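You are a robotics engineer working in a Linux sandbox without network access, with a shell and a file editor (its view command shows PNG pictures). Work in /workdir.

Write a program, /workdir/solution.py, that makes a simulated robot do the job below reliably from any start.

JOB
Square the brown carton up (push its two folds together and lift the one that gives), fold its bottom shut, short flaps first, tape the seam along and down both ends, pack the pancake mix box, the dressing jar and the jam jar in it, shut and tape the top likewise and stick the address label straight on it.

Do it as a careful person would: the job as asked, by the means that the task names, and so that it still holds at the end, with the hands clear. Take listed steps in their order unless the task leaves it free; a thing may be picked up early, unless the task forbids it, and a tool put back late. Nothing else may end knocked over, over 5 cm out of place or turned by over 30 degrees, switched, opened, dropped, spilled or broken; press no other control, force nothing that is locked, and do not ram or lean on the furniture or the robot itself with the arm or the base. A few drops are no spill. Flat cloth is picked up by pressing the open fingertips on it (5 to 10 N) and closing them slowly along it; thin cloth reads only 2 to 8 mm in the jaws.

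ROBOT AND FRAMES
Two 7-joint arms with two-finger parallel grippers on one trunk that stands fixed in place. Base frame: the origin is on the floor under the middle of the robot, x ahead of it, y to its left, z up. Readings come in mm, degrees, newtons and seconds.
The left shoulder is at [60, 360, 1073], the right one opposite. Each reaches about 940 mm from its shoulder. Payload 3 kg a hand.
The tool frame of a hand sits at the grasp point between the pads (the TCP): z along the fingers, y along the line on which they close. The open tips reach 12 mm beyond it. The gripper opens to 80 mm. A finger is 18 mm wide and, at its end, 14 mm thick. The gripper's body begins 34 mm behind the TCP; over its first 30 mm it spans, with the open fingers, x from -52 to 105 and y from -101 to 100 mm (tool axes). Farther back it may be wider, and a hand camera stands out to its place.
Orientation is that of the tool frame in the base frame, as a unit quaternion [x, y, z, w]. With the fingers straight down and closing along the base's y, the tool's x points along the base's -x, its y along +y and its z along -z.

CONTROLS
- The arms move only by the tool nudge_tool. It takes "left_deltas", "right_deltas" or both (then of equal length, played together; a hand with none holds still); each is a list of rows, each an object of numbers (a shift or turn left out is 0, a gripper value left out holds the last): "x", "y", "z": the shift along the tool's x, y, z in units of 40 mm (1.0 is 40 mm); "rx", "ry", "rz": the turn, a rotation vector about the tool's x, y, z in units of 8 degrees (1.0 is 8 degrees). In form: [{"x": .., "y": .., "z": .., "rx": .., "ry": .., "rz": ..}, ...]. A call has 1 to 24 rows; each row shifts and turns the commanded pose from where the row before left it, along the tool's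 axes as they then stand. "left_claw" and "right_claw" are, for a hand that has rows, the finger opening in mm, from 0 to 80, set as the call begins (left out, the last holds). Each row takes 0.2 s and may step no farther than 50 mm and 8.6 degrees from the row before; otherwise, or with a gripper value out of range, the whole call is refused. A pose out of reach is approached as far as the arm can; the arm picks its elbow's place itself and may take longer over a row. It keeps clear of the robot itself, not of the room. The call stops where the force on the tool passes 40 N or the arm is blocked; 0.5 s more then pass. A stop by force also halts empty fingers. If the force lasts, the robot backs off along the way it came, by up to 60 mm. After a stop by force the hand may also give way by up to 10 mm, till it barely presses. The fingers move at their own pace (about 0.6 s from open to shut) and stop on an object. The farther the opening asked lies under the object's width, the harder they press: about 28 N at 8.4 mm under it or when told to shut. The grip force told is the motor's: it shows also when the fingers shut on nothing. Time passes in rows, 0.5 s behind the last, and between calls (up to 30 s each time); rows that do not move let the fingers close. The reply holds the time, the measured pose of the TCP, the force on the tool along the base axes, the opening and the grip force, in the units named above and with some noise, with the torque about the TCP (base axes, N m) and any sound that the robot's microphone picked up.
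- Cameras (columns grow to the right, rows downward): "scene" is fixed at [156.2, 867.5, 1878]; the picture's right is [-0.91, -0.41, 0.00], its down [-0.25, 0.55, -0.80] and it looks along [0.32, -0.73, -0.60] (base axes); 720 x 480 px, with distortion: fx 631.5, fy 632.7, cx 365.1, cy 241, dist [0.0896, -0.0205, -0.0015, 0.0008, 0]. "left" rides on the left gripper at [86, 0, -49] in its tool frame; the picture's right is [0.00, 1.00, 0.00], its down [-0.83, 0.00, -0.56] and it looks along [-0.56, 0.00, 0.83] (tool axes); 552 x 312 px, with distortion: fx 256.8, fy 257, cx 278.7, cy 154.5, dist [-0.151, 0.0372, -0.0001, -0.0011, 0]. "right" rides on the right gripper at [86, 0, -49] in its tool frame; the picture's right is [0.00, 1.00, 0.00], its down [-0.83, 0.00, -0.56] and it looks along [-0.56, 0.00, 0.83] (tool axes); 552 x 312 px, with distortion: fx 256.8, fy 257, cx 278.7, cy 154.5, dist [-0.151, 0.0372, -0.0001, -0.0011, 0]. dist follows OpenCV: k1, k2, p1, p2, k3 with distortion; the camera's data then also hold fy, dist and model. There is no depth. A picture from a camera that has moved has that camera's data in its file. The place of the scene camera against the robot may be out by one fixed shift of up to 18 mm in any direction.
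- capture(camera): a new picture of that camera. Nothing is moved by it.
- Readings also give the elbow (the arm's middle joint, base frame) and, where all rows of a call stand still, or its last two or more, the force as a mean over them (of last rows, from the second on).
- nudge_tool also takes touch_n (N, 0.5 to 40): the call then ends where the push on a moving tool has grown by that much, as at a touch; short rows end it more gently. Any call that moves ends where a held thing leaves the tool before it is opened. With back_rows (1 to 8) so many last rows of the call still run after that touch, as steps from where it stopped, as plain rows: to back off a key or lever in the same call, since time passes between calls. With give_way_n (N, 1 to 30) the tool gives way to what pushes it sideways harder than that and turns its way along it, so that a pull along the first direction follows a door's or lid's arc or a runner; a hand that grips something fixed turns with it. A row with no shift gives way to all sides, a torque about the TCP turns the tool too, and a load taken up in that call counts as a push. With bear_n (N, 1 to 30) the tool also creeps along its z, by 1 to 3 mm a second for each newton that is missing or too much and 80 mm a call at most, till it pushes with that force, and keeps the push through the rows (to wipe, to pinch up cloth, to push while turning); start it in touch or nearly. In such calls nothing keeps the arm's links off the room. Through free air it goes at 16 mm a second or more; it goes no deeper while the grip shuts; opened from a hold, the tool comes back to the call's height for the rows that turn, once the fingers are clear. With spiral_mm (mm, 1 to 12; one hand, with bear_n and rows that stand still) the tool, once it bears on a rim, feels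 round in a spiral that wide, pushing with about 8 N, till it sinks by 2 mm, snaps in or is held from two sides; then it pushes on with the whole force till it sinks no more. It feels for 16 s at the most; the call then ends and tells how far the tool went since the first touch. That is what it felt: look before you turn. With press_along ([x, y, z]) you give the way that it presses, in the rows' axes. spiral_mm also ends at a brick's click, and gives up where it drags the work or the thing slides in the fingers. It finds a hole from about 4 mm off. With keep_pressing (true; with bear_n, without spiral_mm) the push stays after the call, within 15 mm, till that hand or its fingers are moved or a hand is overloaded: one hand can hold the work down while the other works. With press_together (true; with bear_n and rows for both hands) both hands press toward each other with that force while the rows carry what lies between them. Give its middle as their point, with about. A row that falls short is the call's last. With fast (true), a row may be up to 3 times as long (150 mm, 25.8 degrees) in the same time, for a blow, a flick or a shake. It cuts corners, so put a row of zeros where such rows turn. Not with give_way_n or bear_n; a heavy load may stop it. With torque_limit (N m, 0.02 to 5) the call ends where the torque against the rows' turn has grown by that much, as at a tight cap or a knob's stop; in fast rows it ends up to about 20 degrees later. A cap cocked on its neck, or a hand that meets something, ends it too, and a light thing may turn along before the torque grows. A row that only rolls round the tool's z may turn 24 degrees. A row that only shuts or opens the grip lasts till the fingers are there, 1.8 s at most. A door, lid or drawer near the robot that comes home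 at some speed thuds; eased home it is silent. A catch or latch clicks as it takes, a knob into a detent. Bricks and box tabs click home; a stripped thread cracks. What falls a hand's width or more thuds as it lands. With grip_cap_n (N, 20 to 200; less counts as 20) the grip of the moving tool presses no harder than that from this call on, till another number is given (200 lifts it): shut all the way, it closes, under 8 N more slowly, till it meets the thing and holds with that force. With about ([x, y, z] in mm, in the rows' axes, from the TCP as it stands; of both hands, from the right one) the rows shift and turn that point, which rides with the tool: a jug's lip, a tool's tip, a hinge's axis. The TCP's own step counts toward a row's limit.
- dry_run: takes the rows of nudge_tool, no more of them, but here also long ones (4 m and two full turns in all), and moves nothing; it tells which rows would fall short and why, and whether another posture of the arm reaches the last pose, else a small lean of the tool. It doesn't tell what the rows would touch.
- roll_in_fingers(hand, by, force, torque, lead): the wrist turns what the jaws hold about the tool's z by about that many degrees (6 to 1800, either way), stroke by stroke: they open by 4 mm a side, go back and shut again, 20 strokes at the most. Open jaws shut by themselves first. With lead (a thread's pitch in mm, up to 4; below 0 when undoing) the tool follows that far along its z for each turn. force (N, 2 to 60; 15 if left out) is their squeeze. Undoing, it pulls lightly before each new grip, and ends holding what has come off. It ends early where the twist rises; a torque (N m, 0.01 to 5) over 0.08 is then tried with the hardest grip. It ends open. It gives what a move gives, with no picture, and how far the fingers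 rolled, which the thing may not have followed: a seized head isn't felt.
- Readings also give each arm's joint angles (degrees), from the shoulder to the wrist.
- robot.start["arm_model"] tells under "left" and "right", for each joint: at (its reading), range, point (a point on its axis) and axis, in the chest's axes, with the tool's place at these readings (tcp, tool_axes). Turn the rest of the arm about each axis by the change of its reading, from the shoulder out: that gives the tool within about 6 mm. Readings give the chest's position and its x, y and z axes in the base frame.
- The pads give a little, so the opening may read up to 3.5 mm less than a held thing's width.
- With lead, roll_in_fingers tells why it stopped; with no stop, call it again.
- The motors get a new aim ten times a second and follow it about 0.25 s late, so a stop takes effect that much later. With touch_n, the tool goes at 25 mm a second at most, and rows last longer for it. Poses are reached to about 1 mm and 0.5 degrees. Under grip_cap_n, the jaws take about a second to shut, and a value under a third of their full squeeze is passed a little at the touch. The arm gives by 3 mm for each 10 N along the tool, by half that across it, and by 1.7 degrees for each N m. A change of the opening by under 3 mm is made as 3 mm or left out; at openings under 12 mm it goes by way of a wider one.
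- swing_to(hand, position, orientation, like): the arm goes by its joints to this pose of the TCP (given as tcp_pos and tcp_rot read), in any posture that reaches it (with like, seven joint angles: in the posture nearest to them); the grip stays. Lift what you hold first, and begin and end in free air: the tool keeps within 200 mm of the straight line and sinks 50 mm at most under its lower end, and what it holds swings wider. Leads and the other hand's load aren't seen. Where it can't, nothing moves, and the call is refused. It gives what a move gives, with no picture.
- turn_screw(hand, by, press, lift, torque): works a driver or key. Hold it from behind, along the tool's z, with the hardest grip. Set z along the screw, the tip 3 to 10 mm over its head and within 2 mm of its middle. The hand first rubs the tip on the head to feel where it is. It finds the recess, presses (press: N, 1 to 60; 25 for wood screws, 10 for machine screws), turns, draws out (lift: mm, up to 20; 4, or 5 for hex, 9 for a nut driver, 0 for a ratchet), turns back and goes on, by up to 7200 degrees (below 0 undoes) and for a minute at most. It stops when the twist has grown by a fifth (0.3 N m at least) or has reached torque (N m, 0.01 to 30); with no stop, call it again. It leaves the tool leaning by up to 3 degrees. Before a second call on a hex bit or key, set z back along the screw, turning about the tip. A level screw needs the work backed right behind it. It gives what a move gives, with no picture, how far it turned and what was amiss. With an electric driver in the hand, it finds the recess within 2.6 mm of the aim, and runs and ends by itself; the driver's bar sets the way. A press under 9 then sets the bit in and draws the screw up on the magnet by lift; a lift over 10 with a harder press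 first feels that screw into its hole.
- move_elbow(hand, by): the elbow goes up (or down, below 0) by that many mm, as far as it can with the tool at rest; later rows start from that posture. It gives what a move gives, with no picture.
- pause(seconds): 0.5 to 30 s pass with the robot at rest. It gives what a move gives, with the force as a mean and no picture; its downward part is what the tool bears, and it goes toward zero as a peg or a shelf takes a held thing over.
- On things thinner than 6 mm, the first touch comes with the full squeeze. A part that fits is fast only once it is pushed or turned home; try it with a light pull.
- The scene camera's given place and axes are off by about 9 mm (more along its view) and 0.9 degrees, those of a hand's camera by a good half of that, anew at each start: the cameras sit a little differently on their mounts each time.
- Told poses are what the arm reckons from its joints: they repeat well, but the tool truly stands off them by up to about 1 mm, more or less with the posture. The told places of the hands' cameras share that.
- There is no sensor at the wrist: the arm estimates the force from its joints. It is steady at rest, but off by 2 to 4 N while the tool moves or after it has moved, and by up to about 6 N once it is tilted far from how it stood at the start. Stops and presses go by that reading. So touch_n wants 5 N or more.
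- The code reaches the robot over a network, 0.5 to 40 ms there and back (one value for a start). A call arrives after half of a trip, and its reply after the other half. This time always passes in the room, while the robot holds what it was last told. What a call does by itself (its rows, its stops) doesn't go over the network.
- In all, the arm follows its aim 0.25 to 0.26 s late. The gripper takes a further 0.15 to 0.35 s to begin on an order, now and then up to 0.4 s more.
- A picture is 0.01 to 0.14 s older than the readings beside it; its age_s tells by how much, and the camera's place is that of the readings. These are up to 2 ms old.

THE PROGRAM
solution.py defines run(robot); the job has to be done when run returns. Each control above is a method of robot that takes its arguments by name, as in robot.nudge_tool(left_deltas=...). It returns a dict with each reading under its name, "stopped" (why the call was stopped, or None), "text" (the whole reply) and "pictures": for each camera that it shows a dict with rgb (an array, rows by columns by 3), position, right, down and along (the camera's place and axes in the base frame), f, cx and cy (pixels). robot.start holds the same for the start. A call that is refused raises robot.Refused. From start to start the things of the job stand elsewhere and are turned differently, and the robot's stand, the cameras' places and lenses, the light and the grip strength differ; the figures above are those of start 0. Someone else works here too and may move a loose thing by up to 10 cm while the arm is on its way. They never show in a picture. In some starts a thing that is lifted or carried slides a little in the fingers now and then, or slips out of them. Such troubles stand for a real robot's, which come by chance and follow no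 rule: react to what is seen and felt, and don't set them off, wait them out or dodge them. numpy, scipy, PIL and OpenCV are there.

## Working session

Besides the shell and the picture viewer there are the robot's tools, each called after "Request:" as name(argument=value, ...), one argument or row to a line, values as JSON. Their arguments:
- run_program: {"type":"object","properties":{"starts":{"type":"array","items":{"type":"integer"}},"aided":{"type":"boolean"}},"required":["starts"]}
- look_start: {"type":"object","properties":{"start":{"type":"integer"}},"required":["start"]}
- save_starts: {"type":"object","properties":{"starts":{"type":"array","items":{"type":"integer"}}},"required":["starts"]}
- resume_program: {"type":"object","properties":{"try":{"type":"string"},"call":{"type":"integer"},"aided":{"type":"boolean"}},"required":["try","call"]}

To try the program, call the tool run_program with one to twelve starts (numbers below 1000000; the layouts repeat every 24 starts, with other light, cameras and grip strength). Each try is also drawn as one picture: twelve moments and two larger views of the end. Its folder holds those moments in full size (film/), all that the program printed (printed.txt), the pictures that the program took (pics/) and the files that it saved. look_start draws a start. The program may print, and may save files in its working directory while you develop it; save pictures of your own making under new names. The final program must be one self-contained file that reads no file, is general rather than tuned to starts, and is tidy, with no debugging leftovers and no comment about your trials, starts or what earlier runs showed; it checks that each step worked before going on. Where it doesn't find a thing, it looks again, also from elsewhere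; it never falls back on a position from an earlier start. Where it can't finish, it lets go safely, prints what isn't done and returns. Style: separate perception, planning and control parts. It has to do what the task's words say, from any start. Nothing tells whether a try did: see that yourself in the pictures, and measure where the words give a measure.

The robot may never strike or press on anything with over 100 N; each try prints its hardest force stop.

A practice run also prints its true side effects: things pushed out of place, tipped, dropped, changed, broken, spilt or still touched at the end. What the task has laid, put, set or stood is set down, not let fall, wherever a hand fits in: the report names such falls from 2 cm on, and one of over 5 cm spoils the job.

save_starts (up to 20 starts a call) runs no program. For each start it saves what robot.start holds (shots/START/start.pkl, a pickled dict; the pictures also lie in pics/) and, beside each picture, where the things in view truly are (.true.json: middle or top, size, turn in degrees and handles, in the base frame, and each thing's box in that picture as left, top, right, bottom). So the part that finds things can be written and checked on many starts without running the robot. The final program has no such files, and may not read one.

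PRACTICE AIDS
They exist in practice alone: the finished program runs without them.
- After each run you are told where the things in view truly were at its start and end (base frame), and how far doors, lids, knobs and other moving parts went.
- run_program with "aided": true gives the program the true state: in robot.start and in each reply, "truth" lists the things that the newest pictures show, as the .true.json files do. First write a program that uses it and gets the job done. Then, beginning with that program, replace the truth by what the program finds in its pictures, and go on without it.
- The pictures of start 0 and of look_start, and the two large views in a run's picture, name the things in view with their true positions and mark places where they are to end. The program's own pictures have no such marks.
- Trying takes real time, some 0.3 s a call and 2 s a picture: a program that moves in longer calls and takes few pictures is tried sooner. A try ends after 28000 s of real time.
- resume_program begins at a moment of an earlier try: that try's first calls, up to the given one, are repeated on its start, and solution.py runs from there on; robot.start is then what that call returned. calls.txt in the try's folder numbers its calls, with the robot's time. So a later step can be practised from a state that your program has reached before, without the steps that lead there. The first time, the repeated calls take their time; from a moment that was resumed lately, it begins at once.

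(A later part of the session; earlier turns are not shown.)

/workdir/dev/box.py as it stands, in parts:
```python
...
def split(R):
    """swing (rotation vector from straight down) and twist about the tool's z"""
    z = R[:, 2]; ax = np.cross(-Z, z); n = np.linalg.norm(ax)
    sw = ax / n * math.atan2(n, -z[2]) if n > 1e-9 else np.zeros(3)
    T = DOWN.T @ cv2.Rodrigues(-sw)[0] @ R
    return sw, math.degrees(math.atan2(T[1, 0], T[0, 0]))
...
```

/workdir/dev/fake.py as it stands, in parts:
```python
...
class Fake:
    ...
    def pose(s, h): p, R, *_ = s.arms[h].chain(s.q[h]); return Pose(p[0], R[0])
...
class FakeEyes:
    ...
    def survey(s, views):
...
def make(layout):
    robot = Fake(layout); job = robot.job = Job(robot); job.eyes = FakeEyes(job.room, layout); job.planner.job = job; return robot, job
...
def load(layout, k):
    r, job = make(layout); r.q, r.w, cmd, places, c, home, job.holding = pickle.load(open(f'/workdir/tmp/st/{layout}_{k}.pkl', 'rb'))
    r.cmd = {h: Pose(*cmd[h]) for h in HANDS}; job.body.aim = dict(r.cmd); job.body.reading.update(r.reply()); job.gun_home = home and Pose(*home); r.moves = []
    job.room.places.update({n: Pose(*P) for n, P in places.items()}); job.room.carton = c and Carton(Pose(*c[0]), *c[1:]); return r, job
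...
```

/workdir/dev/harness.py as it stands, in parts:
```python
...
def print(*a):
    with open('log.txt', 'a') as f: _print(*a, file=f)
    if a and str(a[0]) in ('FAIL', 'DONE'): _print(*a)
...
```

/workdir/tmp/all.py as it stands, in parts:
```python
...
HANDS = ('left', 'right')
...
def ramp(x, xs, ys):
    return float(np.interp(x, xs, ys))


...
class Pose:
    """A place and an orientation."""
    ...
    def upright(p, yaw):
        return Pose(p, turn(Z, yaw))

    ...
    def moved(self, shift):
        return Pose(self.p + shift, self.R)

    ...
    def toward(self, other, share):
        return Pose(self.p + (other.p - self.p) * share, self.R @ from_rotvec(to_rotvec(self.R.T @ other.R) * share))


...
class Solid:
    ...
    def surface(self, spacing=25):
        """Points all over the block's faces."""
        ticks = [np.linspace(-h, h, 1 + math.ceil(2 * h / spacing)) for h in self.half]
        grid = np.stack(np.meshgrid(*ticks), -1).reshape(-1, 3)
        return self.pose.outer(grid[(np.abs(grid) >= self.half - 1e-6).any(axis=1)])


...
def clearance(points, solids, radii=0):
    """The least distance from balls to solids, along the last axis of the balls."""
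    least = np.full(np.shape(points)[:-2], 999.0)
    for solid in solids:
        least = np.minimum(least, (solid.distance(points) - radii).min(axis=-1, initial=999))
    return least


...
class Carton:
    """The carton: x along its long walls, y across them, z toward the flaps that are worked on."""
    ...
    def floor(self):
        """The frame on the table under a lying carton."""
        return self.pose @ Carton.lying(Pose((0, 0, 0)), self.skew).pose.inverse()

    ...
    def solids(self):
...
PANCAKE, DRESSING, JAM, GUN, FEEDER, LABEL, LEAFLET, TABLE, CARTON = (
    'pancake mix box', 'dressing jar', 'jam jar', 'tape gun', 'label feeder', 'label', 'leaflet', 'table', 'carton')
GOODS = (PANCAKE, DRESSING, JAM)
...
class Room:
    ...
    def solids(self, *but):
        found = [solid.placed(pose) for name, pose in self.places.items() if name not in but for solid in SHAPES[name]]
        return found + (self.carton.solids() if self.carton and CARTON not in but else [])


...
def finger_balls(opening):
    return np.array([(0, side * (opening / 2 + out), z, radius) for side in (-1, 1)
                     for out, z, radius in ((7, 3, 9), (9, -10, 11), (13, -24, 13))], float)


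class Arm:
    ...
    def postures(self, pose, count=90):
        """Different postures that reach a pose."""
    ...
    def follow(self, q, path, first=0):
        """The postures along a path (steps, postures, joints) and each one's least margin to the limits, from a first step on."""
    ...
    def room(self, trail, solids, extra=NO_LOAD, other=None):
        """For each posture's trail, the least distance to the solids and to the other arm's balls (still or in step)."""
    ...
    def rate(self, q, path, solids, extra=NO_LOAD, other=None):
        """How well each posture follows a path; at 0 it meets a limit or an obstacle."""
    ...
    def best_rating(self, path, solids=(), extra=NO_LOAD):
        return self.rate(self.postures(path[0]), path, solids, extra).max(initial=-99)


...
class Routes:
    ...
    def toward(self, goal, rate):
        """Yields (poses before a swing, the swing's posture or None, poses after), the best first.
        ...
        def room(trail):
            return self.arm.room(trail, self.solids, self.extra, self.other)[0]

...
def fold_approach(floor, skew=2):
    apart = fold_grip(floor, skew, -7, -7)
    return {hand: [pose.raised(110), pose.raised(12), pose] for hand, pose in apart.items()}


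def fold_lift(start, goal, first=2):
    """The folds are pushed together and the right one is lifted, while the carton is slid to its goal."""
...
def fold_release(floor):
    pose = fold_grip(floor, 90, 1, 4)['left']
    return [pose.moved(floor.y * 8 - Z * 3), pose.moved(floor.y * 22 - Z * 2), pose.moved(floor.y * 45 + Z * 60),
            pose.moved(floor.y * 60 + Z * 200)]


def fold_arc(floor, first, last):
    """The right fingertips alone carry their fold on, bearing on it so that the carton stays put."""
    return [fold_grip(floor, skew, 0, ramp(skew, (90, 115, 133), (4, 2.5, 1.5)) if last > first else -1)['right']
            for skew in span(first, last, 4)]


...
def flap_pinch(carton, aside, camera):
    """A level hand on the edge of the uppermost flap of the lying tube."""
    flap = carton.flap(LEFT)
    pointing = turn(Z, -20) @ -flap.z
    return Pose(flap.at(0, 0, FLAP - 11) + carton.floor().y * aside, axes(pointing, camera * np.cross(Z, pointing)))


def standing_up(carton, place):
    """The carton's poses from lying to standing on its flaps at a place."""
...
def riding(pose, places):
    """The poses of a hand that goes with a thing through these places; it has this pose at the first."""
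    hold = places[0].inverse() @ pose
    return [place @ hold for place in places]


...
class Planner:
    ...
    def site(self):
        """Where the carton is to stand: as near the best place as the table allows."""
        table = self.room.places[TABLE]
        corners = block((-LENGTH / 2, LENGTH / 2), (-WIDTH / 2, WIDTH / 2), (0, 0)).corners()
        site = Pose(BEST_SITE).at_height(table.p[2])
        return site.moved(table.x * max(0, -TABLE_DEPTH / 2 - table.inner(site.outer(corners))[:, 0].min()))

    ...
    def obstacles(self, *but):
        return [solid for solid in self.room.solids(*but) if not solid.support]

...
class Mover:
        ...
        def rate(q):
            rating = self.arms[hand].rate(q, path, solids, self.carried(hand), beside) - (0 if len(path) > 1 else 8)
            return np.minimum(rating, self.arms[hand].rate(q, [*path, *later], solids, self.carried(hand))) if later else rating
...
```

```bash
cd /workdir; python3 - <<'E'
import pickle, numpy as np
S=pickle.load(open('/workdir/dev/surveys.pkl','rb')); p,R=S[13]['places']['jam jar']; S[13]['places']['jam jar']=(np.array([498,86,740.]),R); pickle.dump(S,open('/workdir/dev/surveys.pkl','wb'))
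E
cat > tmp/tt2.py <<'E'
exec(open('/workdir/dev/fake.py').read().split("if __name__")[0])
for L in (4,6,13):
    r, job = make(L); r.moves=[]; job.survey(); A = r.arms; now = job.room.carton.floor(); solids = job.room.solids(CARTON, *GOODS)
    print(L, now.p, now.yaw)
    for gx, gy, gyaw in ((now.p[0], now.p[1], now.yaw), (690,-260,45), (690,-260,30), (690,-260,15), (690,-260,0), (660,-230,45), (660,-230,30), (660,-230,15), (620,-170,45), (620,-170,30), (620,-170,15)):
        goal = Pose.upright((gx,gy,740), gyaw)
        approach, lift = fold_approach(now, 2), fold_lift(now, goal, 2)
        after = {'left': fold_release(goal), 'right': fold_arc(goal, 90, 133)}
        out=[]
        for h in HANDS:
            path = approach[h]+lift[h]+after[h]; Q=A[h].postures(path[0])
            out.append('%s m%.0f r%.0f' % (h, A[h].follow(Q, path)[1].max(initial=-99), A[h].rate(Q, path, solids, finger_balls(30)).max(initial=-99)))
        cs = [Carton.lying(now.toward(goal, ramp(sk,(20,86),(0,1))), sk) for sk in (20,40,60,90)] + [Carton.lying(goal, sk) for sk in (110,134)]
        cl = [clearance(np.vstack([s.surface(40) for s in c.solids()]), job.planner.obstacles(CARTON,*GOODS)) for c in cs]
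        lying = Carton.lying(goal, 90); poses = standing_up(lying, job.planner.site())
        st = max(A['left'].best_rating([pinch.moved(lying.pose.z * 45)] + riding(pinch, [lying.pose] + poses), solids) for pinch in (flap_pinch(lying, aside, camera) for aside in (20, 60) for camera in (1, -1)))
        sw = clearance(np.vstack([s.surface(40) for p in poses for s in Carton(p).solids()]), job.planner.obstacles(CARTON,*GOODS))
        print('  ', round(gx), round(gy), round(gyaw), *out, 'carton', np.array(cl), 'stand %.0f sweep %.0f' % (st, sw))
E
python3 tmp/tt2.py
```

```text
4 [ 667. -200.  740.] 40.80591797995605
   667 -200 41 left m-11 r-11 right m-99 r-99 carton [45. 74. 86. 86. 86. 86.] stand 27 sweep 89
   690 -260 45 left m-7 r-7 right m-99 r-99 carton [ 45.  57.  92. 120. 120. 120.] stand -99 sweep 102
   690 -260 30 left m2 r2 right m-99 r-99 carton [45. 55. 88. 98. 98. 95.] stand 27 sweep 101
   690 -260 15 left m-7 r-7 right m-99 r-99 carton [45. 52. 76. 85. 85. 68.] stand 27 sweep 85
   690 -260 0 left m-33 r-33 right m-99 r-99 carton [45. 46. 63. 69. 70. 46.] stand 27 sweep 69
   660 -230 45 left m-10 r-10 right m-99 r-99 carton [ 45.  69. 106. 119. 119. 119.] stand -99 sweep 102
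   660 -230 30 left m-2 r-2 right m-99 r-99 carton [45. 67. 92. 97. 97. 94.] stand 27 sweep 100
   660 -230 15 left m0 r-1 right m-99 r-99 carton [45. 64. 82. 85. 84. 67.] stand 27 sweep 89
   620 -170 45 left m-15 r-15 right m-99 r-99 carton [ 45.  89.  97. 104. 104. 104.] stand 27 sweep 102
   620 -170 30 left m-4 r-4 right m-99 r-99 carton [45. 84. 83. 82. 82. 80.] stand 27 sweep 85
   620 -170 15 left m10 r-1 right m-99 r-99 carton [45. 78. 73. 70. 69. 53.] stand 27 sweep 74
6 [ 648. -202.  740.] 47.24223350951464
   648 -202 47 left m-11 r-11 right m-99 r-99 carton [17. 47. 87. 87. 87. 87.] stand 19 sweep 81
   690 -260 45 left m-7 r-7 right m-99 r-99 carton [17. 29. 60. 82. 83. 84.] stand -99 sweep 81
   690 -260 30 left m1 r1 right m-99 r-99 carton [17. 28. 43. 53. 54. 56.] stand 27 sweep 53
   690 -260 15 left m-7 r-7 right m-99 r-99 carton [17. 21. 39. 47. 48. 48.] stand 27 sweep 47
   690 -260 0 left m-33 r-33 right m-99 r-99 carton [17. 21. 40. 51. 51. 28.] stand 27 sweep 51
   660 -230 45 left m-10 r-10 right m-99 r-99 carton [ 17.  39.  83. 100. 100. 100.] stand -99 sweep 81
   660 -230 30 left m-1 r-1 right m-99 r-99 carton [17. 35. 66. 78. 78. 77.] stand 27 sweep 81
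   660 -230 15 left m1 r-1 right m-99 r-99 carton [17. 26. 61. 67. 66. 49.] stand 27 sweep 71
   620 -170 45 left m-14 r-14 right m-99 r-99 carton [17. 57. 88. 85. 85. 85.] stand 27 sweep 81
   620 -170 30 left m-7 r-7 right m-99 r-99 carton [17. 53. 73. 63. 63. 62.] stand 27 sweep 67
   620 -170 15 left m10 r-9 right m-99 r-99 carton [17. 42. 62. 51. 51. 35.] stand 27 sweep 56
13 [ 657. -189.  740.] 52.27041096935373
   657 -189 52 left m-5 r-5 right m-99 r-99 carton [17. 48. 68. 68. 68. 68.] stand -99 sweep 72
   690 -260 45 left m-7 r-7 right m-99 r-99 carton [17. 33. 65. 86. 86. 87.] stand -99 sweep 80
   690 -260 30 left m-1 r-1 right m-99 r-99 carton [17. 34. 63. 71. 72. 68.] stand 27 sweep 71
   690 -260 15 left m-7 r-7 right m-99 r-99 carton [17. 32. 51. 45. 46. 41.] stand 27 sweep 45
   690 -260 0 left m-33 r-33 right m-99 r-99 carton [17. 31. 38. 32. 32. 25.] stand 27 sweep 32
   660 -230 45 left m-10 r-10 right m-99 r-99 carton [17. 43. 79. 87. 87. 87.] stand -99 sweep 80
   660 -230 30 left m-0 r-0 right m-99 r-99 carton [17. 44. 66. 69. 69. 63.] stand 27 sweep 73
   660 -230 15 left m-0 r-0 right m-99 r-99 carton [17. 42. 57. 62. 60. 36.] stand 27 sweep 66
   620 -170 45 left m-13 r-13 right m-99 r-99 carton [17. 62. 65. 64. 64. 64.] stand 27 sweep 68
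   620 -170 30 left m-8 r-8 right m-99 r-99 carton [17. 59. 52. 46. 46. 42.] stand 27 sweep 51
   620 -170 15 left m10 r-1 right m-99 r-99 carton [17. 53. 43. 39. 38. 14.] stand 27 sweep 43
```

```bash
cd /workdir; ls; wc -l src/*.py; cat tmp/mk2.sh; nproc
```

```text
__pycache__
dev
pics
runs
shots
solution.py
src
start0
tmp
   210 src/10_geometry.py
   122 src/15_things.py
   218 src/20_pictures.py
   271 src/25_eyes.py
   233 src/30_arms.py
   314 src/40_plans.py
   372 src/45_choices.py
   194 src/50_body.py
   670 src/60_job.py
  2604 total
#!/bin/bash
cd /workdir; cat src/*.py dev/harness.py > solution.py; cat >> solution.py; python3 -m py_compile solution.py
2
```

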